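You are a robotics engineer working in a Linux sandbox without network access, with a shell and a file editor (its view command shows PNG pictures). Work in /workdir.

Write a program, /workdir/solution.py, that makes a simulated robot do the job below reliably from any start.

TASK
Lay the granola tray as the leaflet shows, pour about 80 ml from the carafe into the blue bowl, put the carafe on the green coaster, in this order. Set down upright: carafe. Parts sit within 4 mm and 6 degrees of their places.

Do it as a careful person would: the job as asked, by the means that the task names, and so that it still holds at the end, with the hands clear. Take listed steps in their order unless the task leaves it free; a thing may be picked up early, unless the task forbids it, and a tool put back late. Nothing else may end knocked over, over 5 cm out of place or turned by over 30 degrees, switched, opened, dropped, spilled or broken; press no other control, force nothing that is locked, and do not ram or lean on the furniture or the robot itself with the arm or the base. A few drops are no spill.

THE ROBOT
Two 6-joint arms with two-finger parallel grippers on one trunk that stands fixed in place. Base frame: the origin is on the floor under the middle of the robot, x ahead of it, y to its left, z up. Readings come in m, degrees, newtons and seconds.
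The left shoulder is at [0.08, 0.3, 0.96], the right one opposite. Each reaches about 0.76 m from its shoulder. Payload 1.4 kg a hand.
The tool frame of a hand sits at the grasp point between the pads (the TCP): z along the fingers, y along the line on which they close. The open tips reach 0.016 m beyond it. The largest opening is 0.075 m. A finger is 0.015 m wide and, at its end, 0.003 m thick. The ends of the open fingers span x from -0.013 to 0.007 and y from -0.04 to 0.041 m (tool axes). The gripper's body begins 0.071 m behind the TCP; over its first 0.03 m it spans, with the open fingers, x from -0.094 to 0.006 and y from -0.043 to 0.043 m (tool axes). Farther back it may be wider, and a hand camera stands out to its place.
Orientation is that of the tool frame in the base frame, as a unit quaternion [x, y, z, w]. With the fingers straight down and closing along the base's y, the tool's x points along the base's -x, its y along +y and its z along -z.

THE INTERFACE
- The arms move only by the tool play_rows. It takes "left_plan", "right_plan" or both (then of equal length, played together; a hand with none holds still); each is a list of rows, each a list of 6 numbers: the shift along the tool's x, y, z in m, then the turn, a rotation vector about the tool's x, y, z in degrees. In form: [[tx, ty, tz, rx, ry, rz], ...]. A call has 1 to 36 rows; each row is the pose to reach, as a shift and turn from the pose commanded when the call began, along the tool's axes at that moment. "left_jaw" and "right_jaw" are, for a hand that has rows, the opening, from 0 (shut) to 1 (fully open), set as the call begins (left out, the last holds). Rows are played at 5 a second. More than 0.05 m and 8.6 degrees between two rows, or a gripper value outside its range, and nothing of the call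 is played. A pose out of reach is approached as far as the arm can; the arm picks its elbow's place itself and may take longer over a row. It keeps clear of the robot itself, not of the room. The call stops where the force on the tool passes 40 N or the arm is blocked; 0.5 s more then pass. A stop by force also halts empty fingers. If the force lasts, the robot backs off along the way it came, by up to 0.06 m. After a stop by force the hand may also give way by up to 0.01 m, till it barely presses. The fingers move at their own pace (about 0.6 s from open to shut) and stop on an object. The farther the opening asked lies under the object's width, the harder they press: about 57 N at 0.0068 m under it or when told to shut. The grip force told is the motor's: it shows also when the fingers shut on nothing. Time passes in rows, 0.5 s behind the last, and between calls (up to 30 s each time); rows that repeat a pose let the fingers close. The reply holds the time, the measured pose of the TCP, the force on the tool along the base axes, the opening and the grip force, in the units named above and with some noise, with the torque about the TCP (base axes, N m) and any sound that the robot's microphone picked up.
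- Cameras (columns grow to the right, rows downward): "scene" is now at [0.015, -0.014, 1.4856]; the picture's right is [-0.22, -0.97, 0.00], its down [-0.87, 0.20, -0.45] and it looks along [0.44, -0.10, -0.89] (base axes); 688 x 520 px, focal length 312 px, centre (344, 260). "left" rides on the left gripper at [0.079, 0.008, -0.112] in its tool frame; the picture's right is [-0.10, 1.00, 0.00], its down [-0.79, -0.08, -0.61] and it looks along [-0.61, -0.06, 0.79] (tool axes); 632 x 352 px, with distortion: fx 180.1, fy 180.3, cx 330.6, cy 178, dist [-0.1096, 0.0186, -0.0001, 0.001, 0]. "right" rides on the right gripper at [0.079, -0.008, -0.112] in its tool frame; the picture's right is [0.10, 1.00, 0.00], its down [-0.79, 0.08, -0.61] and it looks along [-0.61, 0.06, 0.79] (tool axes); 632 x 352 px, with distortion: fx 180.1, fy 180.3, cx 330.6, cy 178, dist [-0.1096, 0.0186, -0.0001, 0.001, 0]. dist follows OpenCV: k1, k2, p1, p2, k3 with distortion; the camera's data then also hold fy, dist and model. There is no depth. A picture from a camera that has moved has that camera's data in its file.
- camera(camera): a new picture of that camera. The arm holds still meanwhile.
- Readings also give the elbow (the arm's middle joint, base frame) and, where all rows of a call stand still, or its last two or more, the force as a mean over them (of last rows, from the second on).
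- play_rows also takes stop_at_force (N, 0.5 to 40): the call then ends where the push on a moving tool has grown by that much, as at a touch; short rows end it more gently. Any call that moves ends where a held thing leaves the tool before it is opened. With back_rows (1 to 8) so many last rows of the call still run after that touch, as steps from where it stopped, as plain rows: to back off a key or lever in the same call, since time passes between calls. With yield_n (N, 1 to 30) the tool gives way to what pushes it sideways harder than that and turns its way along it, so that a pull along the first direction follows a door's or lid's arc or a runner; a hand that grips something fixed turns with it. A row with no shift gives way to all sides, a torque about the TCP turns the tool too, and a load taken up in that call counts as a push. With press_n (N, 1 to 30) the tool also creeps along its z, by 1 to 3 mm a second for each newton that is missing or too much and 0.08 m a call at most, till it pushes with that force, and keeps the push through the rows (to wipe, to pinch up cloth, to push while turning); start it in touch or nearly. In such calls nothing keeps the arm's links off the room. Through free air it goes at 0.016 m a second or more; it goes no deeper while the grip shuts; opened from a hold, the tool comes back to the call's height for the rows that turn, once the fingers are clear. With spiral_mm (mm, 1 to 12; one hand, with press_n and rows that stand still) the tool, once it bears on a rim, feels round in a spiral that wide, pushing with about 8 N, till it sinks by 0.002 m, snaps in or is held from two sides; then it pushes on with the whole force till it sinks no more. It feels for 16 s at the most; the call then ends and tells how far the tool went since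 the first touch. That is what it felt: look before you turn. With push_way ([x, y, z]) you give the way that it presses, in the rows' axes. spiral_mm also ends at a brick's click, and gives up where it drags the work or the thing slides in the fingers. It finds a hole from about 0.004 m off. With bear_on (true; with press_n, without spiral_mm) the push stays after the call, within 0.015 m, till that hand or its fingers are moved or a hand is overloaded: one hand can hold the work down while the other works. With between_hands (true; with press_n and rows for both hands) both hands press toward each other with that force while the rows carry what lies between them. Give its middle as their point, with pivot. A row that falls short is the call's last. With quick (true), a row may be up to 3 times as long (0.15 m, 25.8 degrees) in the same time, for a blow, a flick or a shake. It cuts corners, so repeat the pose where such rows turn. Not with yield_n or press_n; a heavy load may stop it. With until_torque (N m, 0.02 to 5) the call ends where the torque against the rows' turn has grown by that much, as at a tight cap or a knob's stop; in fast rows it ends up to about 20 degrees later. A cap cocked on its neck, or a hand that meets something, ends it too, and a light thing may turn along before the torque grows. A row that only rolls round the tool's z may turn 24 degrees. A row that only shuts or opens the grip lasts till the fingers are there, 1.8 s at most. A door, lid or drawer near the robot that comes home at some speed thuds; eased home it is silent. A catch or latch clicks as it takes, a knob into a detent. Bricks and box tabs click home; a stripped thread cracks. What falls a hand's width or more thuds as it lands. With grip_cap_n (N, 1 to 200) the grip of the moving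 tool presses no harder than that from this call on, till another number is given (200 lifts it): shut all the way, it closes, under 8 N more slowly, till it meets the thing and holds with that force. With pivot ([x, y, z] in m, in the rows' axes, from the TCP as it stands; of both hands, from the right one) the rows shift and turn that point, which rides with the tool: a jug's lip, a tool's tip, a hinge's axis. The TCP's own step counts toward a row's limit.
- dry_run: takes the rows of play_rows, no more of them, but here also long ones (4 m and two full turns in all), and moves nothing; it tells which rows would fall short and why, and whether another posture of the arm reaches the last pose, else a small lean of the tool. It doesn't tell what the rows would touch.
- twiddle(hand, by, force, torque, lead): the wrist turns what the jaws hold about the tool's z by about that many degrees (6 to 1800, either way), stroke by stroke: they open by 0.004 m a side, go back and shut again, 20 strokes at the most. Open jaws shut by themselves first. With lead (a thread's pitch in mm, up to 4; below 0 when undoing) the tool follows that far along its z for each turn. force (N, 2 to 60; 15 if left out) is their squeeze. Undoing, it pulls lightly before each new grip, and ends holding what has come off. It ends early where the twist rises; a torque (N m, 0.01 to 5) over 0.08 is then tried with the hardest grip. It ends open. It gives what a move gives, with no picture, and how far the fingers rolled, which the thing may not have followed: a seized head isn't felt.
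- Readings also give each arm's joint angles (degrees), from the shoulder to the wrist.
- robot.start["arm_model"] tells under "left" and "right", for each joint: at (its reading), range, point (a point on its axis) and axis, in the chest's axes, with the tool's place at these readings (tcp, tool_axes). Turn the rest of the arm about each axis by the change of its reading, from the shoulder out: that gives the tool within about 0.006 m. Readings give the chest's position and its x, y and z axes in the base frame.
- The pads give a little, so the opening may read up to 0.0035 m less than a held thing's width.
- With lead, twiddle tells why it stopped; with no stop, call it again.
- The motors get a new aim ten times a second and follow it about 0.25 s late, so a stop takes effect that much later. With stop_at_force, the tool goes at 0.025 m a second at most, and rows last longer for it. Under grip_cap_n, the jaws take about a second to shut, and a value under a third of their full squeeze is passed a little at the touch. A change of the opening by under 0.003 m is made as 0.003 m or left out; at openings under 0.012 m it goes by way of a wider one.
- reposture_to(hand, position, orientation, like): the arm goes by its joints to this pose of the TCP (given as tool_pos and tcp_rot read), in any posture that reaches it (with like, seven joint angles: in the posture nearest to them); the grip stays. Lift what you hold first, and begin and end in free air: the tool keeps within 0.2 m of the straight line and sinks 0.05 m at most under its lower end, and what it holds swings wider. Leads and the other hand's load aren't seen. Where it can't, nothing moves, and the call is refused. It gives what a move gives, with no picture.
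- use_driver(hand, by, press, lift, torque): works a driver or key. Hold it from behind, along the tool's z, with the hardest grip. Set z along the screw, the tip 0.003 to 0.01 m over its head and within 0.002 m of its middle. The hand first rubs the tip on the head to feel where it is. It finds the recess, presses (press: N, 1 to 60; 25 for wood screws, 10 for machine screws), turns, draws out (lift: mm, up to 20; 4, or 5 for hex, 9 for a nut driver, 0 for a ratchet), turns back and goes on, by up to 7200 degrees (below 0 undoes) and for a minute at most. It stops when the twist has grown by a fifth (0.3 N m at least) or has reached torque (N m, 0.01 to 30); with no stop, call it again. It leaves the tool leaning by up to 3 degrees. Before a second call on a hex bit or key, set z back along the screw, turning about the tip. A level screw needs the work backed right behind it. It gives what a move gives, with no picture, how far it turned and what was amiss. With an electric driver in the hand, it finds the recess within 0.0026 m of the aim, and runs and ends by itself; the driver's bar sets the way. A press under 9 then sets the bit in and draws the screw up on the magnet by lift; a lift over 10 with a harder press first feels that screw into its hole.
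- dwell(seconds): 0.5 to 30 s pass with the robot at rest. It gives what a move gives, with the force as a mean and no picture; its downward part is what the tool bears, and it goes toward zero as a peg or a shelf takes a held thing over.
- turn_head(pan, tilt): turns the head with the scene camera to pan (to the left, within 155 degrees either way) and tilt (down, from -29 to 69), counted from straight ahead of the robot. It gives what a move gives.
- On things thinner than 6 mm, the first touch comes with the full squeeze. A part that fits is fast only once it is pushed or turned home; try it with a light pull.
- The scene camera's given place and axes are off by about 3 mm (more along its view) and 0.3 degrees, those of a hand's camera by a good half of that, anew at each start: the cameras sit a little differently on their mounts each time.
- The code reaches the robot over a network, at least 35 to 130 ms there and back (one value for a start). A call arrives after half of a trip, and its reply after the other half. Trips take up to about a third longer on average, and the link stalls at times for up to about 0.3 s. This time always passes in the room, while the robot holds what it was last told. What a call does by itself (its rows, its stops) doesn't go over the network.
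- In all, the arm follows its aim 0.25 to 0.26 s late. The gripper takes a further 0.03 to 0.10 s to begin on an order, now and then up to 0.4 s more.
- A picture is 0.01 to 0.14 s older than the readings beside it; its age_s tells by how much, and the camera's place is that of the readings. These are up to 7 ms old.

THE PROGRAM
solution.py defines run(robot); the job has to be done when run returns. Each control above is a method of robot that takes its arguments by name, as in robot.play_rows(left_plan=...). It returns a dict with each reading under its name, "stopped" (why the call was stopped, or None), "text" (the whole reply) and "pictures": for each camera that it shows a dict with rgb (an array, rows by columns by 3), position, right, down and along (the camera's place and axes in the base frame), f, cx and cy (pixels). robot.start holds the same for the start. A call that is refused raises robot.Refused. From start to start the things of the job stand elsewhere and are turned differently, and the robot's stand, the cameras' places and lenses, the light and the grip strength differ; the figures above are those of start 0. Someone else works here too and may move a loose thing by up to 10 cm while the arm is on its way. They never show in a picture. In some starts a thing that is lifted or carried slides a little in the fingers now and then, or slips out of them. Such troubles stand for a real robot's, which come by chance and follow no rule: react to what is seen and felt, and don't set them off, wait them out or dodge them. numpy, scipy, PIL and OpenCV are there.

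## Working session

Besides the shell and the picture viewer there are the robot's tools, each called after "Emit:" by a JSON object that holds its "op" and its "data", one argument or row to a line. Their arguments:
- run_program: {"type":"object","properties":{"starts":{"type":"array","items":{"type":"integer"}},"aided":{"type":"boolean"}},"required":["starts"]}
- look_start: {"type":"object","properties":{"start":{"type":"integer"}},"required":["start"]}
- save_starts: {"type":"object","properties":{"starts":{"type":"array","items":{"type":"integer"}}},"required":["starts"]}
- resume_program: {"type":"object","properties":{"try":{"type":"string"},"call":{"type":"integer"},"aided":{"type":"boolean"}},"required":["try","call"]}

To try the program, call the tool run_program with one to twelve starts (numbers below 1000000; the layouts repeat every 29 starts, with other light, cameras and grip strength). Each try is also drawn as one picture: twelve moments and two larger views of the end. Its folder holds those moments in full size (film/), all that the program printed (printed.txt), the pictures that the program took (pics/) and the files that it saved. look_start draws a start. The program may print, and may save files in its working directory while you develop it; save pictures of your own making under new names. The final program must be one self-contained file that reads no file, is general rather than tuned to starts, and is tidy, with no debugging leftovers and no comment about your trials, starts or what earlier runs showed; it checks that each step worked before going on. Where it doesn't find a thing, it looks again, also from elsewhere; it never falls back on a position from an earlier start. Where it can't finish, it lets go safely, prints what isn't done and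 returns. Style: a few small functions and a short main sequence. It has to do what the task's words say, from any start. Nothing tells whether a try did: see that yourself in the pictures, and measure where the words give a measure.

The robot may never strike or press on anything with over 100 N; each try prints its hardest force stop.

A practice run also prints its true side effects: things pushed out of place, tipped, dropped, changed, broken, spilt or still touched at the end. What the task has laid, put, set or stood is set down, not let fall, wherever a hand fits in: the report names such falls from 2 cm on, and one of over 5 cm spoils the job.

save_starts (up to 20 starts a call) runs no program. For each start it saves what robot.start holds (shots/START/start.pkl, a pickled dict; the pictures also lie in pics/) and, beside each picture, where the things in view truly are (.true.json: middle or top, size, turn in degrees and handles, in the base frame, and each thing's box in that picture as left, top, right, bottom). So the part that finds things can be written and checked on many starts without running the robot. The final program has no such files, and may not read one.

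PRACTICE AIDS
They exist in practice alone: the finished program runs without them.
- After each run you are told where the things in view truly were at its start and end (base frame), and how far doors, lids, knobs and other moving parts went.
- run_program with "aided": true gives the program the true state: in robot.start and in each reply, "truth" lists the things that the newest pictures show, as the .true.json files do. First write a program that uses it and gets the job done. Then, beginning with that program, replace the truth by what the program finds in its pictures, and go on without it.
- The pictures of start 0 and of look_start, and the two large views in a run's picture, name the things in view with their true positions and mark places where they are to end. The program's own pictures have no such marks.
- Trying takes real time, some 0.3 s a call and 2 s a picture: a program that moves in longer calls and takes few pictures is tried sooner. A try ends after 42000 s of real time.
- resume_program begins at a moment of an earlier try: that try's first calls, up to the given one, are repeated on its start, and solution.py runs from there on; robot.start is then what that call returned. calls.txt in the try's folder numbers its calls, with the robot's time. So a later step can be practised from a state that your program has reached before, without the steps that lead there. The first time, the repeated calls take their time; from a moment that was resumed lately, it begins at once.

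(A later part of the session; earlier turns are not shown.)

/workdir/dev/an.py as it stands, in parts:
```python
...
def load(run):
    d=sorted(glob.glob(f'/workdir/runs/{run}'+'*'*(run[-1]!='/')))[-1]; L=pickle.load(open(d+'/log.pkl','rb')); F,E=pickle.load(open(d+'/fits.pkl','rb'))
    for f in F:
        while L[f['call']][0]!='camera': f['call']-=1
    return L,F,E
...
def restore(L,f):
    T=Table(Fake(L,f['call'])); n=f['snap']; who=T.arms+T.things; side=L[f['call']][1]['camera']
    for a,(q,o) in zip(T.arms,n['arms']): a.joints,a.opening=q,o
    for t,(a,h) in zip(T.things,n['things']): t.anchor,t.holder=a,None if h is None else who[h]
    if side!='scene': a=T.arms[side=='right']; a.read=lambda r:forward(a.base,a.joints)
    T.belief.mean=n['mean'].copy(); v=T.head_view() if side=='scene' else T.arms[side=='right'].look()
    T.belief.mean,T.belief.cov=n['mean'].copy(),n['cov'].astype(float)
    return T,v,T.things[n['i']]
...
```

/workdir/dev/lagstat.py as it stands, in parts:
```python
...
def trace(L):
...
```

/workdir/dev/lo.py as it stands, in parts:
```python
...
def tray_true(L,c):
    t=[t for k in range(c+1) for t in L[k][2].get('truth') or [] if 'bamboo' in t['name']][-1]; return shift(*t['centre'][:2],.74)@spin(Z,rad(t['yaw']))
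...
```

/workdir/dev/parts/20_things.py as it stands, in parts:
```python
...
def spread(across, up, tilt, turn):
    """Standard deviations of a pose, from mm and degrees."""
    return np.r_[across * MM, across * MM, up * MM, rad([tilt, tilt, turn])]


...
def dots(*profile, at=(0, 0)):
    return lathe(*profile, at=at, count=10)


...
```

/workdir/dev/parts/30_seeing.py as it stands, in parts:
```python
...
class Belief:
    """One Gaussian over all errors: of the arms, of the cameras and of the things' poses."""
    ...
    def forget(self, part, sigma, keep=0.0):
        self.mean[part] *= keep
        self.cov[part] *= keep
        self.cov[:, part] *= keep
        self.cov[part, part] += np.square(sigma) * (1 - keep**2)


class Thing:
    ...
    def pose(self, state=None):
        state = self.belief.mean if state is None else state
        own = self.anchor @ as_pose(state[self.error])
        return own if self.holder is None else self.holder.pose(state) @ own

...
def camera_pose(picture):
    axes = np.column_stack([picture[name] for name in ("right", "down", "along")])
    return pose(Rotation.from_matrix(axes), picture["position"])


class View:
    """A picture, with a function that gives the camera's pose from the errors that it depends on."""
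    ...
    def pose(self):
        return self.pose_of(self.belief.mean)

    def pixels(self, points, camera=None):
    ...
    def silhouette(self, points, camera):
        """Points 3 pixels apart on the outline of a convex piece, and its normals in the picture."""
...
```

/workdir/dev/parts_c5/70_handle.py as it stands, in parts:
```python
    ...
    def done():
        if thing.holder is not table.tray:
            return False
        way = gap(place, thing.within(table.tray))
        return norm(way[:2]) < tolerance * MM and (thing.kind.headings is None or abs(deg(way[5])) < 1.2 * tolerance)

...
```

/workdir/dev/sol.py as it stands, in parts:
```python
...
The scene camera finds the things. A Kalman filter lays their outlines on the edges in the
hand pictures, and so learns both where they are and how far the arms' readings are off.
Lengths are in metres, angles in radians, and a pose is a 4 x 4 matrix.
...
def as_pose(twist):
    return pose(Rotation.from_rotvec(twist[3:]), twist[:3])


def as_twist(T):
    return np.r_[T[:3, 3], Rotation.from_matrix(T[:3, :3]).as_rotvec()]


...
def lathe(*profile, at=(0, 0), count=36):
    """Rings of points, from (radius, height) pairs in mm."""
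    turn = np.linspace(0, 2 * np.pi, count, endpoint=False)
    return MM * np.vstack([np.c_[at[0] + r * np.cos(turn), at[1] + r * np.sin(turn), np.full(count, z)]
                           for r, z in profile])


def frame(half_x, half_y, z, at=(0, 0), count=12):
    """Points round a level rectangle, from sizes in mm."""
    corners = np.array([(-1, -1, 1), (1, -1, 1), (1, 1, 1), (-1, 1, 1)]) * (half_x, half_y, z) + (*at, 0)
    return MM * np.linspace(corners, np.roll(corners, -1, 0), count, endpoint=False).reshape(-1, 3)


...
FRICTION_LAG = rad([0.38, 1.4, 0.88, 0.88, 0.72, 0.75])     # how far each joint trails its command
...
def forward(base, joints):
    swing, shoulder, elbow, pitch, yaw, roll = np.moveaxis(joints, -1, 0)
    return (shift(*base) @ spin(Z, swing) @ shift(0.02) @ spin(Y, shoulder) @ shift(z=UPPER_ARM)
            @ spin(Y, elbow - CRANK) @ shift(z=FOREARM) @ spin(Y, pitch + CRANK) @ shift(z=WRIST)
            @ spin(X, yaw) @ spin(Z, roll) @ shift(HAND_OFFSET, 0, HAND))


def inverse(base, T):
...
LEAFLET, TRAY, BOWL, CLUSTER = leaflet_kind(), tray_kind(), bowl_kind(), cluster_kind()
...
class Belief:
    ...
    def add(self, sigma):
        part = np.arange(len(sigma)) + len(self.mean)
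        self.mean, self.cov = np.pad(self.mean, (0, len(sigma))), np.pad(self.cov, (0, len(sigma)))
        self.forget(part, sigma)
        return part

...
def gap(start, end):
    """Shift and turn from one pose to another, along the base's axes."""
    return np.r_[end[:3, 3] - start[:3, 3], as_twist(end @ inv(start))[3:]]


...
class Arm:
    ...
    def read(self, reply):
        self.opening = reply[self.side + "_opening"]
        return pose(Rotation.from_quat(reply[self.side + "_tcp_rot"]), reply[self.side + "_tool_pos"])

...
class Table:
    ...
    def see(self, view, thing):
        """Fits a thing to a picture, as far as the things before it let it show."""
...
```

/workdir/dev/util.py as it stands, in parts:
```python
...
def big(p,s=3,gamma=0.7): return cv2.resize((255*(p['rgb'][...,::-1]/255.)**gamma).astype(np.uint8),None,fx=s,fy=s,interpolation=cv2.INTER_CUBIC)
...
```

View /workdir/dev/a.png

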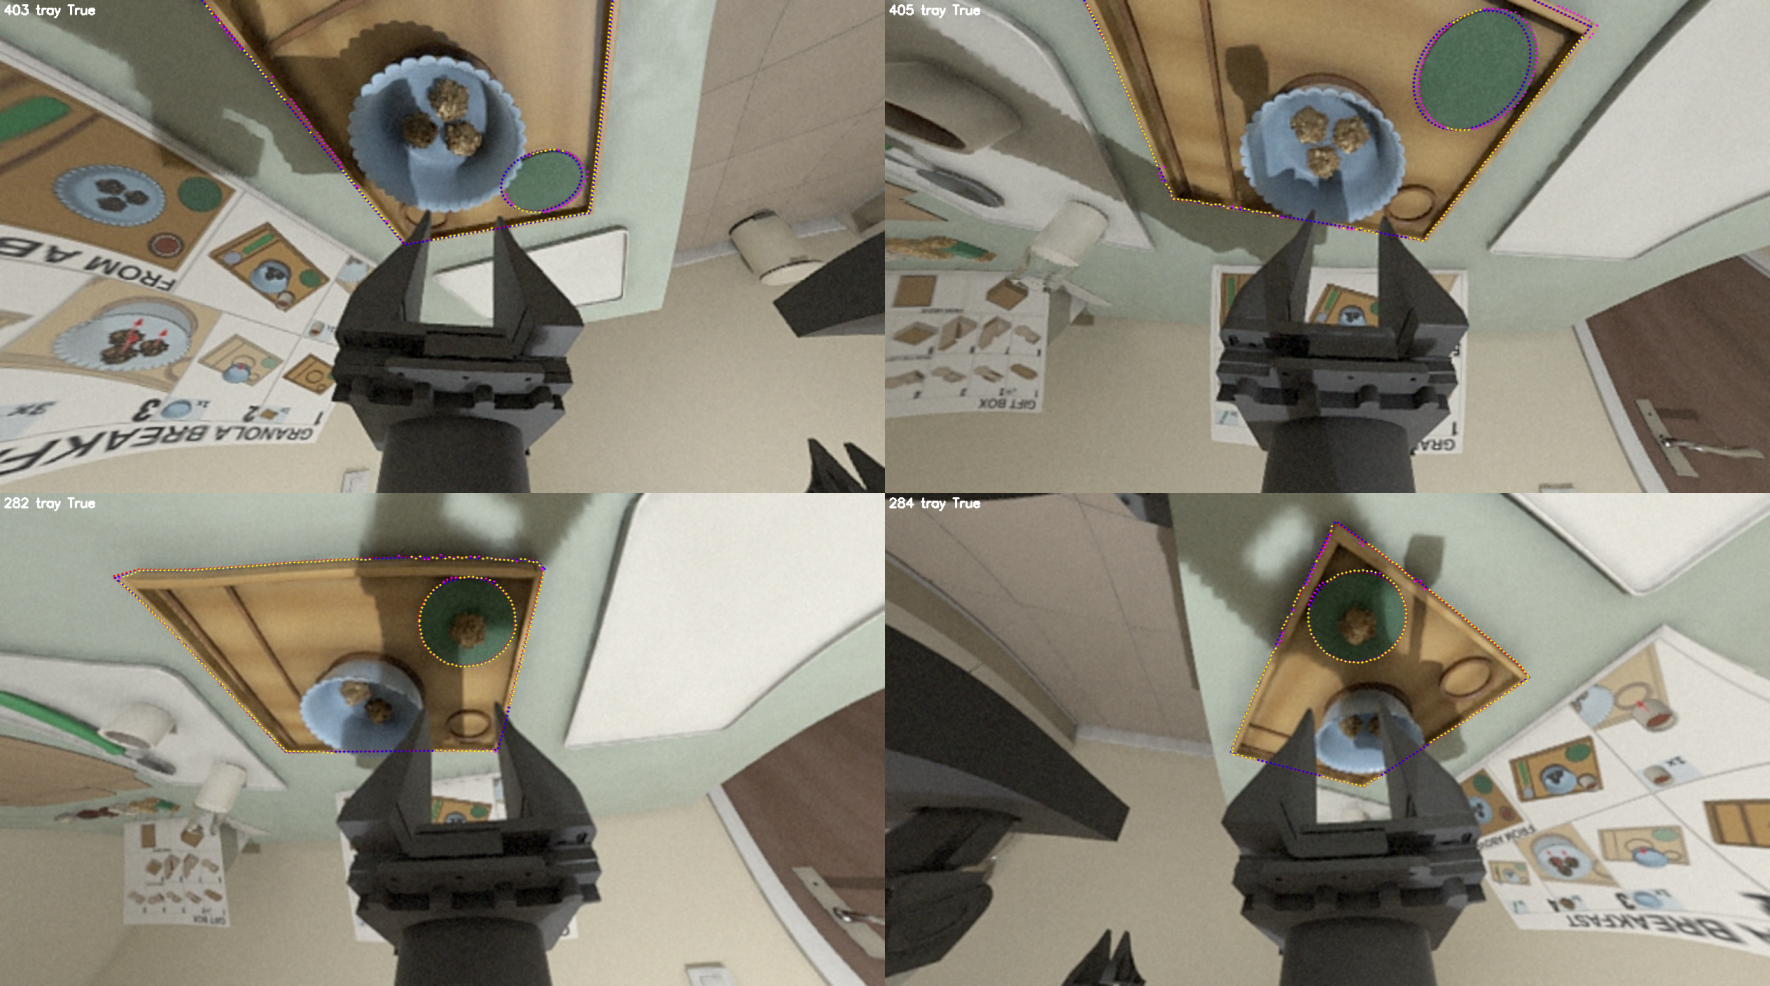

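```bash
cd /workdir/dev; cat > pnp.py <<'E'
"""camera pose from the tray alone, for each hand picture; saved to pnp.pkl"""
from an import *
from lo import tray_true
for run in sys.argv[1:]:
  for d in sorted(glob.glob(f'/workdir/runs/{run}*')):
    L,F,E=load(d.split('/')[-1]+'/'); out=[]; done=set()
    for f in F:
        c=f['call']; side=L[c][1]['camera']
        if f['name']!='tray' or side=='scene' or c in done or not f['ok']: continue
        done.add(c); T,v,th=restore(L,f); a=T.arms[side=='right']; B=T.belief; before=inv(f['tray'])@f['cam']
        B.cov*=0; B.forget(a.flex,spread(6,6,1.5,1.5),keep=1); B.cov[a.flex,a.flex]=spread(6,6,1.5,1.5)**2; prior=B.cov.copy()
        ok=T.see(v,th); dbg=View.debug
        if not ok: continue
        B.cov=prior; ok=T.see(v,th); dbg=View.debug
        prev=[x for x in L[:c] if x[0]=='play_rows' and side+'_plan' in x[1]][-2:]
        qs=[inverse(a.base,a.read(x[2])) if 0 else inverse(a.base,pose(Rotation.from_quat(x[2][side+'_tcp_rot']),x[2][side+'_tool_pos'])) for x in prev]
        out.append(dict(call=c,side=side,q=a.joints,cam=inv(T.tray.pose())@v.pose(),belief=before,cov=B.cov[np.ix_(a.flex,a.flex)].copy(),good=dbg['good'].sum(),strong=dbg['rows'][:,7].sum(),n=len(dbg['rows']),
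            T0=tray_true(L,c),mount=a.mount,base=a.base,held=[t.kind.name for t in T.things if t.holder is a],force=prev[-1][2][side+'_ft_force'],rms=np.sqrt((dbg['good']*dbg['miss']**2).sum()/dbg['good'].sum()),swell=dbg['swell']))
    pickle.dump(out,open(d+'/pnp.pkl','wb')); print(d,len(out))
E
python pnp.py 023; python - <<'E'
from an import *
P=pickle.load(open('/workdir/runs/023_start0/pnp.pkl','rb'))
for p in P:
    if p['side']=='right' and p['call']<490:
        g=gap(p['cam']@inv(p['mount']),p['belief']@inv(p['mount'])); print(p['call'],p['held'],'%d/%d/%d rms %.2f'%(p['good'],p['strong'],p['n'],p['rms']),g[:3]*1e3,deg(g[3:]),'sd',np.sqrt(np.diag(p['cov']))*np.repeat([1e3,57],3),p['swell'])
E
```

```text
/workdir/runs/023_start0 161
/workdir/runs/023_start1 188
/workdir/runs/023_start2 106
/workdir/runs/023_start5 97
108 [] 172/182/199 rms 0.29 [-0.6  0.5  0.5] [-0.1 -0.1 -0. ] sd [1.8 1.2 1.3 0.3 0.5 0.1] [-0.3 -0. ]
110 [] 143/157/196 rms 0.42 [-1.1 -1.6 -2.3] [ 0.5  0.1 -0.3] sd [1.  1.3 1.2 0.4 0.3 0.2] [0.  0.2]
112 [] 177/206/216 rms 0.36 [-2.7  0.1 -1. ] [ 0.1 -0.8 -0.3] sd [1.2 2.  0.9 0.5 0.4 0.1] [-0.3  0.2]
115 [] 231/285/301 rms 0.26 [-0.5  0.2  0.9] [-0.3  0.1  0. ] sd [0.6 0.6 1.1 0.2 0.2 0.1] [-0. -0.]
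118 [] 242/295/306 rms 0.30 [ 0.1  0.7 -0.3] [-0.2  0.  -0.1] sd [0.4 0.4 1.  0.2 0.2 0.1] [ 0. -0.]
135 ['cluster'] 217/278/287 rms 0.34 [ 3.1 -1.9 -0.8] [-0.6  0.3 -1.5] sd [0.5 0.6 0.5 0.1 0.2 0.3] [-0.   0.1]
137 ['cluster'] 220/274/283 rms 0.38 [ 3.1 -1.7 -0.9] [-0.6  0.2 -1.6] sd [0.5 0.7 0.5 0.1 0.2 0.3] [-0.   0.1]
140 ['cluster'] 213/267/276 rms 0.36 [ 3.  -2.6 -0.7] [-0.5  0.2 -1.6] sd [0.5 0.7 0.5 0.1 0.2 0.3] [-0.   0.1]
144 ['cluster'] 213/260/271 rms 0.44 [ 1.9 -1.7 -1. ] [-0.7  0.  -1.4] sd [0.5 0.7 0.5 0.1 0.2 0.3] [ 0.1 -0.1]
154 [] 141/187/199 rms 0.26 [-2.8  2.4 -4.6] [0.2 0.3 0.2] sd [1.2 1.5 1.2 0.4 0.3 0.2] [-0.1  0.1]
156 [] 177/235/253 rms 0.27 [-4.4 -1.6  0. ] [ 0.2 -1.1 -0.1] sd [0.6 0.9 0.7 0.2 0.2 0.2] [-0.2 -0.1]
207 [] 179/218/226 rms 0.28 [-0.6 -0.5 -1. ] [ 0.3 -0.   0. ] sd [0.8 0.9 1.7 0.4 0.4 0.2] [-0.1  0.2]
210 [] 178/208/216 rms 0.23 [-0.3 -0.4 -0.7] [ 0.4  0.1 -0.1] sd [0.5 0.5 1.3 0.3 0.3 0.2] [-0.1  0.2]
226 ['cluster'] 174/190/208 rms 0.30 [-2.   3.1 -2.8] [ 0.1  0.2 -0. ] sd [1.3 1.4 1.  0.4 0.2 0.2] [0.  0.2]
228 ['cluster'] 167/187/207 rms 0.28 [-1.8  3.  -2.8] [ 0.2  0.  -0.1] sd [1.4 1.5 0.9 0.4 0.2 0.2] [0.  0.2]
231 ['cluster'] 169/192/205 rms 0.26 [ 0.9  4.8 -1.9] [-0.6  0.1 -0. ] sd [2.  2.4 1.2 0.6 0.3 0.2] [0.  0.1]
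233 ['cluster'] 170/207/221 rms 0.26 [ 0.4  4.  -1.8] [-0.4  0.2  0.1] sd [2.  2.3 1.2 0.6 0.3 0.2] [0.  0.1]
239 [] 151/180/199 rms 0.33 [-2.8  1.8 -8.6] [ 0.2  1.1 -0.2] sd [1.5 1.6 1.2 0.4 0.3 0.2] [-0.1  0.1]
241 [] 211/259/272 rms 0.27 [-2.3 -0.1 -1.8] [ 0.1 -1.  -0.1] sd [0.6 1.  0.7 0.3 0.3 0.1] [-0.2 -0.1]
290 [] 240/288/302 rms 0.28 [0.2 0.1 0.2] [-0.1  0.1  0. ] sd [0.5 0.6 1.1 0.2 0.2 0.1] [-0. -0.]
293 [] 251/301/314 rms 0.32 [ 0.2  0.8 -0.5] [-0.   0.  -0.1] sd [0.4 0.4 1.  0.2 0.2 0.1] [0.1 0. ]
308 ['cluster'] 163/170/185 rms 0.20 [-1.   0.7 -0.2] [-0.3  0.1 -0.1] sd [1.9 2.2 1.7 0.5 0.3 0.3] [-0.  0.]
310 ['cluster'] 152/154/158 rms 0.16 [-0.9  0.3  0.2] [-0.1  0.1 -0.1] sd [2.9 3.2 2.4 0.6 0.3 0.3] [-0.  0.]
313 ['cluster'] 147/147/149 rms 0.14 [ 0.6 -0.  -0. ] [-0.  0.  0.] sd [3.2 3.2 2.7 0.6 0.3 0.3] [0. 0.]
315 ['cluster'] 147/148/150 rms 0.14 [ 0.8  0.3 -0.1] [-0.1  0.   0.1] sd [3.5 3.3 2.7 0.5 0.3 0.3] [0. 0.]
322 [] 143/176/194 rms 0.36 [-2.1 -1.7 -4.8] [ 0.2  0.5 -0.3] sd [1.4 1.6 1.2 0.5 0.3 0.2] [-0.1  0.1]
324 [] 182/245/265 rms 0.34 [-5.5 -2.1 -0.7] [ 0.1 -1.4 -0.2] sd [0.7 1.  0.8 0.3 0.3 0.2] [-0.1 -0.1]
331 [] 181/196/202 rms 0.32 [ 1.2 -1.3 -0.6] [ 0.2  0.4 -0.6] sd [1.3 1.5 1.4 0.4 0.3 0.2] [-0.2  0.2]
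334 [] 149/151/159 rms 0.16 [-1.4 -0.1 -0.2] [ 0.  -0.  -0.1] sd [2.5 3.1 2.6 0.5 0.3 0.4] [-0.  0.]
351 ['cluster'] 139/140/144 rms 0.19 [ 0.  -0.1  0. ] [ 0. -0. -0.] sd [2.4 3.5 2.7 0.5 0.4 0.3] [-0.  0.]
353 ['cluster'] 137/139/143 rms 0.17 [-0.   0.2 -0. ] [-0.1 -0.  -0. ] sd [2.4 3.5 2.7 0.5 0.4 0.3] [0. 0.]
356 ['cluster'] 130/131/136 rms 0.15 [ 0.5 -0.2  0.3] [ 0.1  0.1 -0.1] sd [2.9 3.7 3.  0.4 0.4 0.3] [0. 0.]
358 ['cluster'] 136/137/142 rms 0.19 [ 0.5 -0.3  0.2] [ 0.2 -0.  -0.1] sd [3.1 3.7 3.  0.4 0.4 0.3] [0. 0.]
364 [] 153/179/196 rms 0.32 [-1.2 -2.6 -4.4] [ 0.5  0.8 -0.4] sd [1.2 1.6 1.2 0.4 0.3 0.2] [-0.1  0.1]
366 [] 186/246/268 rms 0.31 [-1.5 -2.8  2.5] [-0.2  0.1 -0.4] sd [0.6 0.8 0.7 0.2 0.2 0.2] [0.  0.1]
373 [] 167/189/198 rms 0.35 [ 3.2 -2.2 -0.4] [ 0.4  0.7 -0.8] sd [0.8 0.9 0.6 0.3 0.3 0.2] [-0.1  0.2]
376 [] 143/160/180 rms 0.34 [ 5.1 -3.1  0.2] [ 0.8  0.8 -1.2] sd [1.3 1.6 1.3 0.4 0.3 0.2] [0. 0.]
391 ['cluster'] 160/162/171 rms 0.18 [-0.7 -0.  -0.1] [ 0.  -0.  -0.1] sd [2.8 3.2 2.2 0.6 0.3 0.4] [-0.  0.]
393 ['cluster'] 146/150/161 rms 0.16 [-0.6 -0.2  0.1] [ 0.1  0.1 -0. ] sd [2.7 3.1 2.3 0.6 0.3 0.4] [-0.  0.]
395 ['cluster'] 144/145/150 rms 0.16 [-0.1 -0.5  0.3] [0.1 0.1 0.2] sd [3.3 3.3 2.6 0.6 0.3 0.3] [0. 0.]
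397 ['cluster'] 145/145/150 rms 0.12 [-0.3 -0.6  0.4] [0.2 0.  0. ] sd [3.6 3.3 2.7 0.5 0.3 0.3] [-0.  0.]
403 [] 155/183/198 rms 0.32 [-0.9 -2.8 -4.1] [ 0.6  0.8 -0.4] sd [1.2 1.6 1.2 0.4 0.3 0.2] [-0.1  0.1]
405 [] 180/250/268 rms 0.34 [-2.1 -2.2  2.1] [-0.3 -0.1 -0.4] sd [0.6 0.8 0.7 0.2 0.3 0.2] [-0.1  0.2]
412 [] 165/190/201 rms 0.34 [ 2.2 -1.1 -0.3] [ 0.2  0.4 -0.5] sd [0.9 1.1 0.6 0.4 0.3 0.2] [-0.2  0.2]
415 [] 146/166/185 rms 0.29 [ 4.5 -3.   0.2] [ 0.8  0.7 -1.3] sd [1.3 1.6 1.4 0.3 0.3 0.2] [0. 0.]
432 ['cluster'] 158/162/173 rms 0.13 [-0.6  0.1 -0.2] [-0.  -0.  -0.1] sd [2.7 3.1 2.2 0.6 0.3 0.3] [-0.  0.]
434 ['cluster'] 154/158/166 rms 0.14 [-1.2 -0.1  0.3] [ 0.   0.1 -0. ] sd [2.7 3.1 2.3 0.6 0.3 0.4] [-0.  0.]
436 ['cluster'] 146/147/150 rms 0.17 [ 0.1 -0.4  0.2] [0.1 0.  0.1] sd [3.3 3.3 2.6 0.6 0.3 0.3] [0. 0.]
438 ['cluster'] 146/147/150 rms 0.11 [ 0.2 -0.1  0.2] [ 0.  0. -0.] sd [3.6 3.3 2.7 0.6 0.3 0.3] [-0.  0.]
445 [] 156/185/197 rms 0.33 [-0.8 -2.6 -4. ] [ 0.5  0.8 -0.4] sd [1.2 1.6 1.3 0.4 0.3 0.2] [-0.1  0.1]
447 [] 179/247/266 rms 0.31 [-1.8 -0.4  2.2] [-0.4  0.  -0.5] sd [0.6 0.8 0.7 0.2 0.3 0.2] [-0.   0.2]
454 [] 173/179/188 rms 0.34 [-1.   0.1 -0.2] [-0.1 -0.  -0. ] sd [1.3 1.3 1.3 0.3 0.2 0.2] [-0.2  0.2]
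458 [] 149/151/158 rms 0.15 [-0.2 -0.1 -0.1] [ 0. -0. -0.] sd [2.9 3.3 2.9 0.6 0.3 0.4] [-0.  0.]
475 ['cluster'] 138/139/143 rms 0.11 [0.8 0.2 0. ] [-0.   0.  -0.1] sd [3.  3.3 2.9 0.6 0.3 0.4] [-0.  0.]
477 ['cluster'] 145/146/148 rms 0.13 [ 0.3 -0.1  0.2] [ 0.  0. -0.] sd [3.2 3.3 3.  0.5 0.3 0.4] [-0.  0.]
480 ['cluster'] 149/149/150 rms 0.13 [0.4 0.4 0.1] [-0.1  0.1 -0. ] sd [3.6 3.3 3.1 0.5 0.3 0.3] [-0.  0.]
485 ['cluster'] 150/150/152 rms 0.13 [ 0.2 -0.2  0.2] [ 0.1  0.1 -0. ] sd [3.6 3.3 3.1 0.4 0.3 0.3] [-0.  0.]
```

```bash
cd /workdir/dev; cat > kfit.py <<'E'
"""which terms explain the arms' errors"""
from an import *
from scipy.optimize import least_squares
def load_sets(runs):
    S=[]
    for run in runs:
        for d in sorted(glob.glob(f'/workdir/runs/{run}*')):
            P=pickle.load(open(d+'/pnp.pkl','rb')); tr=pickle.load(open(d+'/trace.pkl','rb'))[0]
            for side in('left','right'):
                ps=[p for p in P if p['side']==side and np.sqrt(np.diag(p['cov'])[:3]).max()<.0021 and p['good']>.7*p['strong'] and p['call']<(780 if 'start1' in d and '023' in d else 9999) and not set(p['held'])-{'cluster','spoon'}]
                keep=[]
                for p in ps:
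                    if not keep or norm(p['q']-keep[-1]['q'])>rad(6): keep.append(p)
                for p in keep:
                    t=[x for x in tr[side] if x[0]<p['call']][-1]; p['lead']=t[1][-1]-t[2]
                if len(keep)>8: S.append((d.split('/')[-1]+side[0],keep))
    return S
def torque(base,q,pt):
    e=(forward(base,q[:,None]+1e-4*np.eye(7,6))@np.r_[pt,1])[...,2]; return (e[:,:6]-e[:,6:])/1e-4
def feats(ps):
    q=np.array([p['q'] for p in ps]); b=ps[0]['base']; lead=np.array([p['lead'] for p in ps])
    hand=torque(b,q,[-.044,0,-.11]); 
    return q,dict(grav=hand,lash=np.clip(lead/FRICTION_LAG,-1,1),gain=q-q.mean(0),sin=np.sin(q),cos=np.cos(q),sin2=np.sin(2*q),cos2=np.cos(2*q))
def design(ps):
    """residual and columns, linearised about the fitted zero-offset model"""
    q,Fe=feats(ps); b=ps[0]['base']; M=ps[0]['mount']; obs=np.array([p['T0']@p['cam']@inv(M) for p in ps])
    W=np.array([np.linalg.cholesky(inv(.5*p['cov']+np.diag(spread(.4,.4,.06,.06)**2))).T for p in ps])
    def model(x,dq=0): return as_pose(x[6:12])@forward(b,q+x[:6]+dq)@as_pose(x[12:18])
    def res(x,dq=0):
        D=inv(model(x,dq))@obs; return np.c_[D[:,:3,3],Rotation.from_matrix(D[:,:3,:3]).as_rotvec()]
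    sig=np.r_[rad([3,3,3,5,5,5]),spread(10,10,.01,1),spread(1.5,1.5,.2,.2)]
    x=least_squares(lambda x:np.r_[np.einsum('nij,nj->ni',W,res(x)).ravel(),x/sig],np.zeros(18),x_scale=sig).x
    r=res(x); J=np.stack([(r-res(x+1e-6*e))/1e-6 for e in np.eye(18)],-1)
    return r,J,W,x,sig,Fe
if __name__=='__main__':
    S=load_sets(sys.argv[1:]); D=[design(ps) for n,ps in S]
    def solve(d,extra,tilt=.01):
        r,J,W,x,sig,Fe=d; sig=sig.copy(); sig[9:11]=rad(tilt); cols=[J]; ss=[sig]
        for name,js,s in extra: cols.append(J[:,:,js]*Fe[name][:,None,js]); ss.append(np.full(len(js),s))
        A=(W@np.concatenate(cols,2)).reshape(len(r)*6,-1); y=np.einsum('nij,nj->ni',W,r).ravel(); s=np.concatenate(ss); x0=np.r_[x,np.zeros(len(s)-18)]
        p=np.linalg.solve(A.T@A+np.diag(s**-2.),A.T@y-x0/s**2); return ((y-A@p)**2).mean(),p+x0
    al=list(range(6)); np.set_printoptions(precision=2)
    print([(n,len(p)) for n,p in S])
    for name,extra,tilt in [('base',[],.01),('tilt',[],1),('grav',[('grav',al[1:],.3)],.01),('lash',[('lash',al,.01)],.01),('gain',[('gain',al,.05)],.01),('harm',[('sin',al,.03),('cos',al,.03)],.01),('harm2',[('sin2',al,.02),('cos2',al,.02)],.01),('g+l',[('grav',al[1:],.3),('lash',al,.01)],.01),('gain+l',[('gain',al,.05),('lash',al,.01)],.01)]:
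        R=[solve(d,extra,tilt) for d in D]; print(name,np.array([r[0] for r in R]))
        if name in('grav','lash','gain','g+l'): print('   mean',deg(np.mean([r[1][18:] for r in R],0)),'sd',deg(np.std([r[1][18:] for r in R],0)))
E
python kfit.py 023
```

```text
[('023_start0l', 17), ('023_start0r', 59), ('023_start1l', 26), ('023_start1r', 29), ('023_start2l', 23), ('023_start2r', 27), ('023_start5l', 22), ('023_start5r', 24)]
base [ 2.7  11.68 12.91  6.3   2.84  9.43  5.56  8.06]
tilt [ 2.63 10.65 10.65  5.92  2.44  9.02  2.94  8.02]
grav [ 2.18 10.27 11.97  5.97  2.36  8.68  5.08  7.67]
   mean [-4.83  2.97 -2.33  3.91  0.37] sd [2.41 5.19 5.66 9.72 0.86]
lash [ 1.14 10.6  11.82  6.13  1.49  6.55  3.67  5.8 ]
   mean [-0.18 -0.07 -0.01 -0.03 -0.07 -0.08] sd [0.04 0.04 0.05 0.06 0.03 0.02]
gain [ 2.09 10.55 11.8   5.92  2.41  8.72  5.08  7.46]
   mean [-0.14  0.8  -0.26 -0.27  0.12 -0.06] sd [0.21 0.61 0.49 0.29 0.66 0.11]
harm [ 1.98 10.22 10.12  5.41  2.22  7.85  4.87  6.97]
harm2 [ 1.92 10.24  9.98  5.4   2.22  7.81  4.82  6.92]
g+l [ 1.09  9.37 10.82  5.64  1.35  6.2   2.77  5.56]
   mean [-4.22  3.55 -3.63  6.6   0.31 -0.18 -0.06 -0.03 -0.04 -0.09 -0.1 ] sd [1.96 3.44 5.1  9.4  0.77 0.03 0.04 0.08 0.07 0.04 0.03]
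gain+l [ 1.02  9.58 10.63  5.58  1.36  6.29  2.68  5.52]
```

```bash
cd /workdir/dev; cat > kfit2.py <<'E'
from kfit import *
S=load_sets(sys.argv[1:]); D=[design(ps) for n,ps in S]
def traycols(name,ps):
    d=glob.glob('/workdir/runs/'+name[:-1])[0]; E=pickle.load(open(d+'/trace.pkl','rb'))[2]; cuts=[c for c,n,r in E if n=='release']
    seg=np.searchsorted(cuts,[p['call'] for p in ps]); u=sorted(set(seg)); C=np.zeros((len(ps),6,3*len(u)))
    for i,p in enumerate(ps):
        X_=p['cam']@inv(p['mount'])
        for k,ax in enumerate((0,1,5)): C[i,:,3*u.index(seg[i])+k]=as_twist(inv(X_)@as_pose(1e-6*np.eye(6)[ax])@X_)/1e-6
    return C,np.tile([.4e-3,.4e-3,rad(.4)],len(u))
TC=[traycols(n,ps) for n,ps in S]
def solve(d,tc,extra,tilt=.01):
    r,J,W,x,sig,Fe=d; sig=sig.copy(); sig[9:11]=rad(tilt); cols=[J]; ss=[sig]
    for name,js,s in extra: cols.append(J[:,:,js]*Fe[name][:,None,js]); ss.append(np.full(len(js),s))
    n=sum(map(len,ss)); cols.append(tc[0]); ss.append(tc[1]); JJ=np.concatenate(cols,2)
    A=(W@JJ).reshape(len(r)*6,-1); y=np.einsum('nij,nj->ni',W,r).ravel(); s=np.concatenate(ss); x0=np.r_[x,np.zeros(len(s)-18)]; w=np.ones(len(y))
    for _ in range(5):
        p=np.linalg.solve(A.T@(w[:,None]*A)+np.diag(s**-2.),A.T@(w*y)-x0/s**2); e=(y-A@p).reshape(-1,6); w=np.repeat(1/(1+(e**2).mean(1)/3),6)
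    return np.median((e**2).mean(1)),(p+x0)[:n],(e**2).mean(1),r-JJ@p
al=list(range(6)); np.set_printoptions(precision=2); la=('lash',al,.01)
for name,extra,tilt in [('base',[],.01),('lash',[la],.01),('+tilt',[la],1),('+grav',[la,('grav',al[1:],.3)],.01),('+gain',[la,('gain',al,.05)],.01),('+harm',[la,('sin',al,.03),('cos',al,.03)],.01),('+g+t',[la,('grav',al[1:],.3)],1)]:
    R=[solve(d,tc,extra,tilt) for d,tc in zip(D,TC)]; print(name,np.array([r[0] for r in R]))
    P=np.array([r[1] for r in R])
    if name in('lash','+grav','+gain','+g+t'): print('   mean',deg(P[:,18:].mean(0)),'\n   sd  ',deg(P[:,18:].std(0)))
    if tilt>.5: print('   tilt',deg(P[:,9:11]).ravel())
print('zero',deg(P[:,:6].mean(0)),deg(P[:,:6].std(0)),'stand',P[:,6:9].T*1e3,'tool',P[:,12:15].T*1e3,deg(P[:,15:18]).T)
for (n,ps),r in zip(S,R): print(n,' '.join('%d:%.0f'%(p['call'],c) for p,c in zip(ps,r[2]) if c>4))
E
python kfit2.py 023
```

```text
base [1.04 9.51 6.14 1.98 1.45 4.7  2.33 4.57]
lash [0.75 7.27 4.38 1.79 0.68 3.62 1.4  3.01]
   mean [-0.19 -0.07 -0.01 -0.04 -0.08 -0.08] 
   sd   [0.02 0.04 0.05 0.03 0.05 0.04]
+tilt [0.51 5.83 2.98 1.51 0.5  2.86 0.76 2.85]
   tilt [ 0.09 -0.53 -0.23 -1.55  0.2  -0.88  0.6  -0.57 -0.17 -0.8  -0.3  -0.53 -0.08 -1.55 -0.28  0.05]
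+grav [0.59 6.36 3.95 1.41 0.61 2.55 1.05 2.41]
   mean [-0.19 -0.06 -0.03 -0.05 -0.1  -0.1  -3.49  2.82 -3.97  5.06 -0.01] 
   sd   [0.02 0.04 0.07 0.06 0.04 0.04 1.11 2.69 4.6  9.67 0.16]
+gain [0.45 6.83 4.51 1.52 0.79 2.71 1.14 1.99]
   mean [-0.19 -0.06 -0.03 -0.05 -0.09 -0.07  0.    0.7  -0.2  -0.37  0.22 -0.11] 
   sd   [0.02 0.04 0.07 0.08 0.05 0.04 0.19 0.48 0.36 0.39 0.58 0.11]
+harm [0.39 5.98 3.82 1.36 0.73 2.3  1.08 2.35]
+g+t [0.5  6.15 2.56 1.22 0.5  2.54 0.79 2.25]
   mean [-0.19 -0.06 -0.02 -0.04 -0.09 -0.1  -2.38  3.43 -5.11  1.49  0.01] 
   sd   [0.01 0.04 0.05 0.05 0.04 0.04 1.02 1.8  4.08 8.39 0.23]
   tilt [ 0.29 -0.31 -0.38 -1.17  0.12 -0.92  0.43 -0.6  -0.19 -0.88 -0.3  -0.31  0.   -1.41 -0.28  0.23]
zero [ 0.67 -0.93  1.24  0.47  0.91  1.29] [0.56 1.53 0.88 1.5  1.2  1.48] stand [[  3.48  10.84  17.71  11.23  23.39   5.56  22.06  -0.23]
 [  3.27 -10.7    3.96   4.12   0.85  -7.82   3.64  -4.53]
 [ -3.43  -5.12  -4.08   1.58   2.68  -2.45  -4.97  -7.92]] tool [[ 0.89 -0.35  1.45 -2.3   0.44 -3.58 -2.46  0.4 ]
 [ 1.83 -0.55  0.69  2.11  0.31  1.28  0.58 -0.4 ]
 [-1.19 -3.61  0.22  0.07 -0.06  0.79 -1.54 -0.73]] [[-0.08 -0.51  0.08 -0.31  0.11 -0.18 -0.13 -0.22]
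 [-0.2   0.42 -0.4  -0.43 -0.46 -0.53 -0.1  -0.13]
 [-0.02  0.01 -0.01 -0.02 -0.01 -0.02 -0.    0.01]]
023_start0l 
023_start0r 108:6 110:8 135:29 156:7 207:5 210:6 226:5 239:18 241:5 322:17 324:11 364:16 403:16 445:14 447:4 491:15 493:9 499:7 503:12 527:19 529:5 535:10 541:25 564:8 576:9 582:6 586:10 603:7 617:23 619:7 625:5 628:15 642:8 656:25 658:5 683:5 692:5 699:11 701:5 755:4 779:18 781:7
023_start1l 53:21 59:50 92:21 120:15 134:11 136:8 175:7 218:4 220:26 304:31 341:12
023_start1r 227:13 264:5 472:12 479:12 588:14 594:11 641:8 648:13
023_start2l 12:6
023_start2r 80:11 95:27 164:11 171:12 219:6 221:4 266:5 277:13 300:32 344:9
023_start5l 
023_start5r 104:6 128:24 138:4 147:5 202:16 218:20 229:16 239:7 305:4
```

```bash
cd /workdir/dev; python - <<'E'
s=open('pnp.py').read()
s=s.replace("out.append(dict(call=c,","out.append(dict(rows=dbg['rows'][dbg['good']>.3].astype(np.float32),lens=(v.focal,v.centre,v.lens),call=c,")
open('pnp.py','w').write(s)
E
python pnp.py 023 >/dev/null; cat > kfit3.py <<'E'
"""joint fit: arm terms, lens terms and the tray's shape"""
from kfit import *
import scipy.linalg as sl
S=load_sets(sys.argv[1:]); D=[design(ps) for n,ps in S]
exec(open('kfit2.py').read().split('def traycols')[1].split('TC=')[0].join(['def traycols','']))
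TC=[traycols(n,ps) for n,ps in S]
names=['top+x','top-x','top+y','top-y','topz','bot+x','bot-x','bot+y','bot-y','cx','cy','cr','cz']
def shape_moves(P,num):
    M=np.zeros((len(P),3,len(names))); box=num==0; top=np.clip(P[:,2]/.018,0,1); hx=.1492+.0011*top; hy=.114+.001*top
    for k,(ax,sg,h) in enumerate(((0,1,hx),(0,-1,hx),(1,1,hy),(1,-1,hy))):
        on=box*(sg*P[:,ax]>h-.0015); M[:,ax,k]=sg*on*top; M[:,ax,5+k]=sg*on*(1-top)
    M[:,2,4]=box*top; co=num==1; M[:,0,9]=co; M[:,1,10]=co; M[:,:2,11]=co[:,None]*(P[:,:2]-(-.1,-.0645))/.04; M[:,2,12]=co; return M
def picture_terms(p):
    v=View.__new__(View); v.focal,v.centre,v.lens=[np.array(x,float) for x in p['lens']]; r=p['rows'].astype(float); P,n,e,num=r[:,:3],r[:,3:5],r[:,5:7],r[:,9]; cam=p['cam']; M=p['mount']
    f=lambda P=P,cam=cam:(v.pixels(P,cam)*n).sum(1); f0=f(); y=(e*n).sum(1)-f0
    Jt=np.stack([f(cam=cam@inv(M)@as_pose(1e-6*d)@M)-f0 for d in np.eye(6)],1)/1e-6
    Mv=shape_moves(P,num); Js=np.stack([f(P+1e-6*Mv[...,k])-f0 for k in range(len(names))],1)/1e-6
    uv=v.pixels(P,cam)-v.centre; r2=((uv/v.focal)**2).sum(1)
    Jl=np.c_[(uv*n).sum(1),n,(uv*n).sum(1)*r2,uv[:,1]*n[:,1]]
    sw=num[:,None]==np.arange(2); A=np.c_[Jt,sw,Js,Jl,y]*np.sqrt(r[:,7:8]*.3)/.35
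    return A.T@A,len(y)*.3
PT=[[picture_terms(p) for p in ps] for n,ps in S]; ns=len(names)
def solve(shape,lens,grav=0,tilt=.01,flex=spread(.3,.3,.05,.05)):
    Hs=np.zeros((ns+1,ns+1)); keep=[]
    for d,tc,pts in zip(D,TC,PT):
        r,J,W,x,sig,Fe=d; sig=sig.copy(); sig[9:11]=rad(tilt)
        JJ=np.concatenate([J,J[:,:,:6]*Fe['lash'][:,None],J[:,:,1:5]*Fe['grav'][:,None,1:5],tc[0]],2); s=np.r_[np.array([.01,3,3,.01,.005])*lens+1e-9,sig,np.full(6,.01),np.full(4,grav+1e-9),tc[1]]; m=len(s)
        H=np.zeros((m+ns+1,m+ns+1)); x0=np.r_[np.zeros(5),x,np.zeros(m-23)]
        loc=[]
        for i,(G,n) in enumerate(pts):   # local: flex6, swell2 ; global: lens5, arm, shape, rhs
            B=np.zeros((8+ns+5+1,8+m+ns+1)); B[:8,:8]=np.eye(8); B[:6,13:8+m]=JJ[i]; B[:6,-1]=r[i]; B[8:8+ns,8+m:-1]=np.eye(ns); B[8+ns:-1,8:13]=np.eye(5); B[-1,-1]=1
            K=B.T@G@B; K[:8,:8]+=np.diag(np.r_[flex,.3,.3]**-2.); Kl=K[8:,8:]-K[8:,:8]@np.linalg.solve(K[:8,:8],K[:8,8:]); H+=Kl; loc.append((Kl,G[-1,-1]-G[-1,:8]@np.linalg.solve(G[:8,:8]+np.diag([1]*6+[11]*2),G[:8,-1])))
        Pm=np.zeros((m,m+ns+1)); Pm[:,:m]=np.diag(1/s); Pm[:,-1]=-x0/s; H+=Pm.T@Pm
        Z_=np.linalg.solve(H[:m,:m],H[:m,m:]); Hs+=H[m:,m:]-H[m:,:m]@Z_; keep.append((Z_,x0,loc))
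    sh=np.linalg.solve(Hs[:-1,:-1]+np.eye(ns)/(shape+1e-9)**2,Hs[:-1,-1]); out=[]; chi=[]
    for Z_,x0,loc in keep:
        p=Z_@np.r_[-sh,1]; w=np.r_[p,sh,-1]; out.append((p+x0)[:33]); chi.append(np.mean([w@K@w-c for K,c in loc])/6)
    return sh,np.array(out),np.array(chi)
np.set_printoptions(precision=2)
for label,k in [('none',(0,0)),('shape',(.002,0)),('lens',(0,1)),('both',(.002,1)),('both+tilt',(.002,1,0,1)),('both+grav',(.002,1,.3))]:
    sh,P,chi=solve(*k); print(label,chi)
    if k[0]: print('   ',' '.join('%s %.1f'%(n,v*1e3) for n,v in zip(names,sh)))
    if k[1] and len(label)<9 or label=='both+grav': print((P[:,:5]*[100,1,1,100,100]).T)
    if label=='both+tilt': print(deg(P[:,14:16]).T)
print('lash',deg(P[:,23:29].mean(0)),deg(P[:,23:29].std(0)),'grav',deg(P[:,29:33].mean(0)),deg(P[:,29:33].std(0)))
E
python kfit3.py 023
```

```text
none [ 1.98 15.75 15.7   6.71  2.38  9.52  4.76  9.52]
shape [ 1.31 13.93 13.32  6.54  1.44  9.15  3.21  8.48]
    top+x 1.9 top-x -0.3 top+y -0.9 top-y 0.6 topz 0.2 bot+x 0.9 bot-x -0.1 bot+y -0.4 bot-y 0.8 cx 0.0 cy -1.1 cr 0.1 cz 0.2
lens [ 1.78 14.   14.57  5.95  1.72  9.22  4.02  9.5 ]
[[-0.03 -0.75 -0.67 -0.74 -0.01 -0.33 -0.06 -0.09]
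 [ 0.06  0.37 -1.35  2.19 -1.08  0.17 -1.45  0.01]
 [-0.5  -4.83 -2.43 -1.71  0.39 -0.61 -1.05 -0.29]
 [ 0.33  0.43 -0.12 -0.27  0.2  -0.04  0.06  0.08]
 [ 0.01  1.65  0.18 -0.17  0.29 -0.58  0.4  -0.06]]
both [ 0.97 11.66 12.34  5.95  1.09  9.12  2.46  8.06]
    top+x 3.0 top-x -0.8 top+y -0.3 top-y 0.4 topz 0.1 bot+x 1.6 bot-x -0.5 bot+y -0.3 bot-y 0.4 cx 0.4 cy -0.7 cr 0.2 cz -0.0
[[-0.77 -1.09 -0.81 -0.94 -0.61 -0.54 -0.47 -0.3 ]
 [-0.03 -0.43 -1.22  1.87 -0.98 -0.69 -1.25 -0.71]
 [-2.2  -5.07 -3.4  -1.88 -0.76 -0.77 -1.8  -0.7 ]
 [ 0.34  0.34  0.11 -0.41  0.12 -0.1   0.18  0.06]
 [ 0.49  1.84  0.31  0.09  0.27 -0.19  0.61  0.42]]
both+tilt [ 0.9  10.61 10.99  5.64  1.05  8.32  1.49  7.29]
    top+x 1.9 top-x -0.3 top+y -0.3 top-y 0.3 topz -0.1 bot+x 0.4 bot-x 0.1 bot+y -0.6 bot-y 0.4 cx -0.2 cy -0.8 cr 0.1 cz -0.1
[[ 0.43 -0.57  0.66  0.43 -0.5  -0.69 -0.02 -0.66]
 [ 0.13 -0.97 -0.62 -0.3  -0.89 -0.1  -1.17  0.63]]
both+grav [ 0.86 11.13 11.84  4.86  1.    8.87  2.02  7.98]
    top+x 2.3 top-x -1.4 top+y -0.4 top-y -0.5 topz 0.0 bot+x 1.0 bot-x -1.1 bot+y -0.6 bot-y -0.5 cx 0.8 cy -0.1 cr 0.1 cz -0.0
[[-0.68 -0.81 -0.8  -0.64 -0.34 -0.4  -0.43 -0.23]
 [-0.01 -0.36 -1.3   0.58 -0.86 -0.63 -1.2  -0.73]
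 [-1.86 -3.99 -3.75 -2.78 -0.24 -0.59 -1.28 -0.34]
 [ 0.35  0.33  0.16 -0.74  0.14 -0.08  0.1   0.06]
 [ 0.43  1.62  0.47  0.44  0.29 -0.16  0.33  0.33]]
lash [-0.18 -0.07 -0.03 -0.02 -0.09 -0.08] [0.02 0.04 0.09 0.1  0.03 0.05] grav [-2.54  0.9  -3.34 -0.76] [ 1.55  3.21  6.33 11.28]
```

```bash
cd /workdir/dev; cat > k4.py <<'E'
from kfit import *
exec(open('kfit2.py').read().split("al=list")[0].replace('sys.argv[1:]',"['023_start0']").split('\n',1)[1])
al=list(range(6)); L,F,E=load('023_start0'); n,ps=S[1]; R=solve(D[1],TC[1],[('lash',al,.01)],1); np.set_printoptions(precision=1)
for p,c,r in list(zip(ps,R[2],R[3]))[:24]:
    pic=list(L[p['call']][2]['pictures'].values())[0]; g=as_twist(inv(forward(p['base'],p['q']))@camera_pose(pic)@inv(p['mount']))
    print(p['call'],'%.0f'%c,deg(p['q']).round(),'res',r[:3]*1e3,deg(r[3:]),'cam-read',g[:3]*1e3,deg(g[3:]))
print({k:v for k,v in pic.items() if k!='rgb'})
E
python k4.py
```

```text
108 7 [23. 22. 88. 60.  0.  1.] res [-0.2  1.2  1.6] [-0.1 -0.7 -0.1] cam-read [-0.7  0.4  0.1] [-0.1 -0.1 -0. ]
110 7 [ 11.  24. 102.  41. -17. -45.] res [ 0.5 -2.9 -1.2] [-0.3 -0.4  0.2] cam-read [-0.8  0.3  0.4] [-0.1 -0.1  0.1]
112 1 [31. 32. 84. 57. 10. 42.] res [-0.8 -2.7 -1.1] [-0.8  0.3 -0.1] cam-read [-0.1 -0.2 -0.1] [ 0.1 -0.   0.1]
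115 2 [41. 43. 78. 41. 18. 40.] res [ 0.5 -0.4  0.8] [ 0.2 -0.3  0.1] cam-read [ 0.1 -0.1  0. ] [ 0.  -0.   0.1]
118 1 [40. 48. 78. 35. 18. 39.] res [0.4 0.  0.6] [ 0.1 -0.2  0. ] cam-read [ 0.1  0.1 -0.4] [-0.1  0.   0. ]
135 32 [23. 49. 79. 31. 16. 33.] res [-1.1  3.8  2.7] [ 0.2 -0.8 -1.6] cam-read [ 0.   0.  -0.1] [0.1 0.  0. ]
154 4 [ 20.  53.  53.  60. -10. -29.] res [ 3.4 -0.7 -2.9] [-0.1 -0.3  0.2] cam-read [-0.7  0.6 -0.2] [-0.1 -0.   0.1]
156 7 [23. 51. 60. 56.  9. 31.] res [-0.5 -2.9  0.1] [-1.1  0.2  0. ] cam-read [0.1 0.1 0.1] [-0.1  0.   0. ]
207 5 [36. 52. 58. 57.  0.  1.] res [ 0.4 -3.1 -0.6] [-0.7 -0.1 -0.1] cam-read [-0.8  0.5  0.1] [-0.  -0.1  0. ]
210 7 [36. 55. 61. 50.  0.  1.] res [-0.6 -2.3 -0.1] [-0.7  0.1 -0.1] cam-read [-0.7  0.3  0.2] [-0.1 -0.  -0. ]
226 4 [ 20.  51.  72.  47. -10. -36.] res [ 2.2 -0.2 -1.6] [-0.5 -0.3 -0.2] cam-read [-0.9  0.   0.1] [-0.1 -0.1  0. ]
239 20 [ 23.  51.  56.  64.  -6. -28.] res [ 1.7 -0.4 -6.6] [-0.1  0.4 -0.1] cam-read [-0.9  0.4  0.4] [-0.1 -0.1  0. ]
241 5 [22. 50. 61. 61.  6. 31.] res [-0.2 -2.7 -0.4] [-1.  -0.1  0.2] cam-read [-0.2 -0.   0.2] [-0. -0. -0.]
290 1 [41. 43. 78. 42. 19. 40.] res [0.8 0.3 0.7] [ 0.1 -0.2 -0.1] cam-read [-0.2  0.  -0.4] [-0.1  0.   0.1]
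293 0 [40. 47. 79. 35. 18. 40.] res [0.  0.5 0.6] [ 0.2 -0.1  0.1] cam-read [ 0.2  0.3 -0.2] [0.  0.  0.1]
322 17 [ 25.  53.  55.  64.  -6. -29.] res [ 1.9 -0.4 -6.5] [-0.2  0.3  0.3] cam-read [-1.   0.4  0.1] [-0.1 -0.1  0.1]
324 11 [26. 51. 57. 58. 10. 30.] res [-0.  -4.2 -1.5] [-1.3 -0.1  0.6] cam-read [0.  0.2 0. ] [-0.   0.   0.1]
331 1 [ 15.  53.  61.  63. -34. -81.] res [-0.4 -1.6  1.6] [-0.5 -0.2  0.1] cam-read [-1.4 -0.2  0.4] [-0.1 -0.1  0. ]
364 18 [ 24.  49.  62.  56. -10. -29.] res [ 0.9 -0.4 -5.4] [-0.1  0.6  0.4] cam-read [-1.   0.7  0. ] [-0.1 -0.1  0.1]
366 3 [26. 51. 57. 58. 10. 30.] res [ 0.6 -0.   1.6] [ 0.3 -0.1 -0. ] cam-read [ 0.6 -0.4  0.3] [0.  0.1 0. ]
373 5 [ 17.  58.  50.  74. -28. -89.] res [-1.7 -3.5  1. ] [-0.8 -0.1 -0.1] cam-read [-1.5 -0.1  0.2] [-0.1 -0.1  0.1]
376 4 [ 19.  60.  54.  67. -29. -88.] res [-2.2 -4.8  2.5] [-0.9 -0.4 -0.1] cam-read [-1.4 -0.   0.3] [-0.  -0.2  0.1]
403 18 [ 24.  49.  61.  55. -10. -29.] res [ 0.7 -0.5 -5.1] [-0.1  0.7  0.3] cam-read [-0.8  0.4  0.3] [-0.1 -0.1  0.1]
405 3 [26. 51. 58. 57.  9. 30.] res [ 0.3 -0.7  1.3] [ 0.2 -0.2 -0. ] cam-read [-0.2  0.1 -0.3] [-0.  -0.   0.1]
{'position': array([ 0.4, -0.1,  0.9]), 'right': array([ 0.,  1., -0.]), 'down': array([0.6, 0. , 0.8]), 'along': array([ 0.8, -0. , -0.6]), 'f': 180.1, 'cx': 330.6, 'cy': 178.0, 'fy': 180.3, 'dist': array([-0.1,  0. , -0. ,  0. ,  0. ]), 'model': 'radial', 'age_s': 0.032}
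```

```bash
cd /workdir/dev; cat > k5.py <<'E'
from an import *
run=sys.argv[1]; L,F,E=load(run); P=pickle.load(open(f'/workdir/runs/{run}/pnp.pkl','rb')); ims=[]
for c in map(int,sys.argv[2:]):
    p=[p for p in P if p['call']==c][0]; pic=list(L[c][2]['pictures'].values())[0]; v=View(pic,Belief(),lambda s:p['cam'],[]); im=U.big(pic,3,.75)
    U.dots(im,np.vstack([v.pixels(v.silhouette(o.points,p['cam'])[0]) for o in TRAY.outlines]),3,(255,0,0),1); U.dots(im,p['rows'][:,5:7],3,(0,255,255),1)
    U.dots(im,v.pixels(np.r_[frame(26,109,14,(108,0),30),lathe((28,12),at=(-108,68))]),3,(0,0,255),1)
    ims.append(im[:620])
cv2.imwrite('a.png',np.vstack(ims))
E
python k5.py 023_start0 403 135
```

```text
(no output)
```

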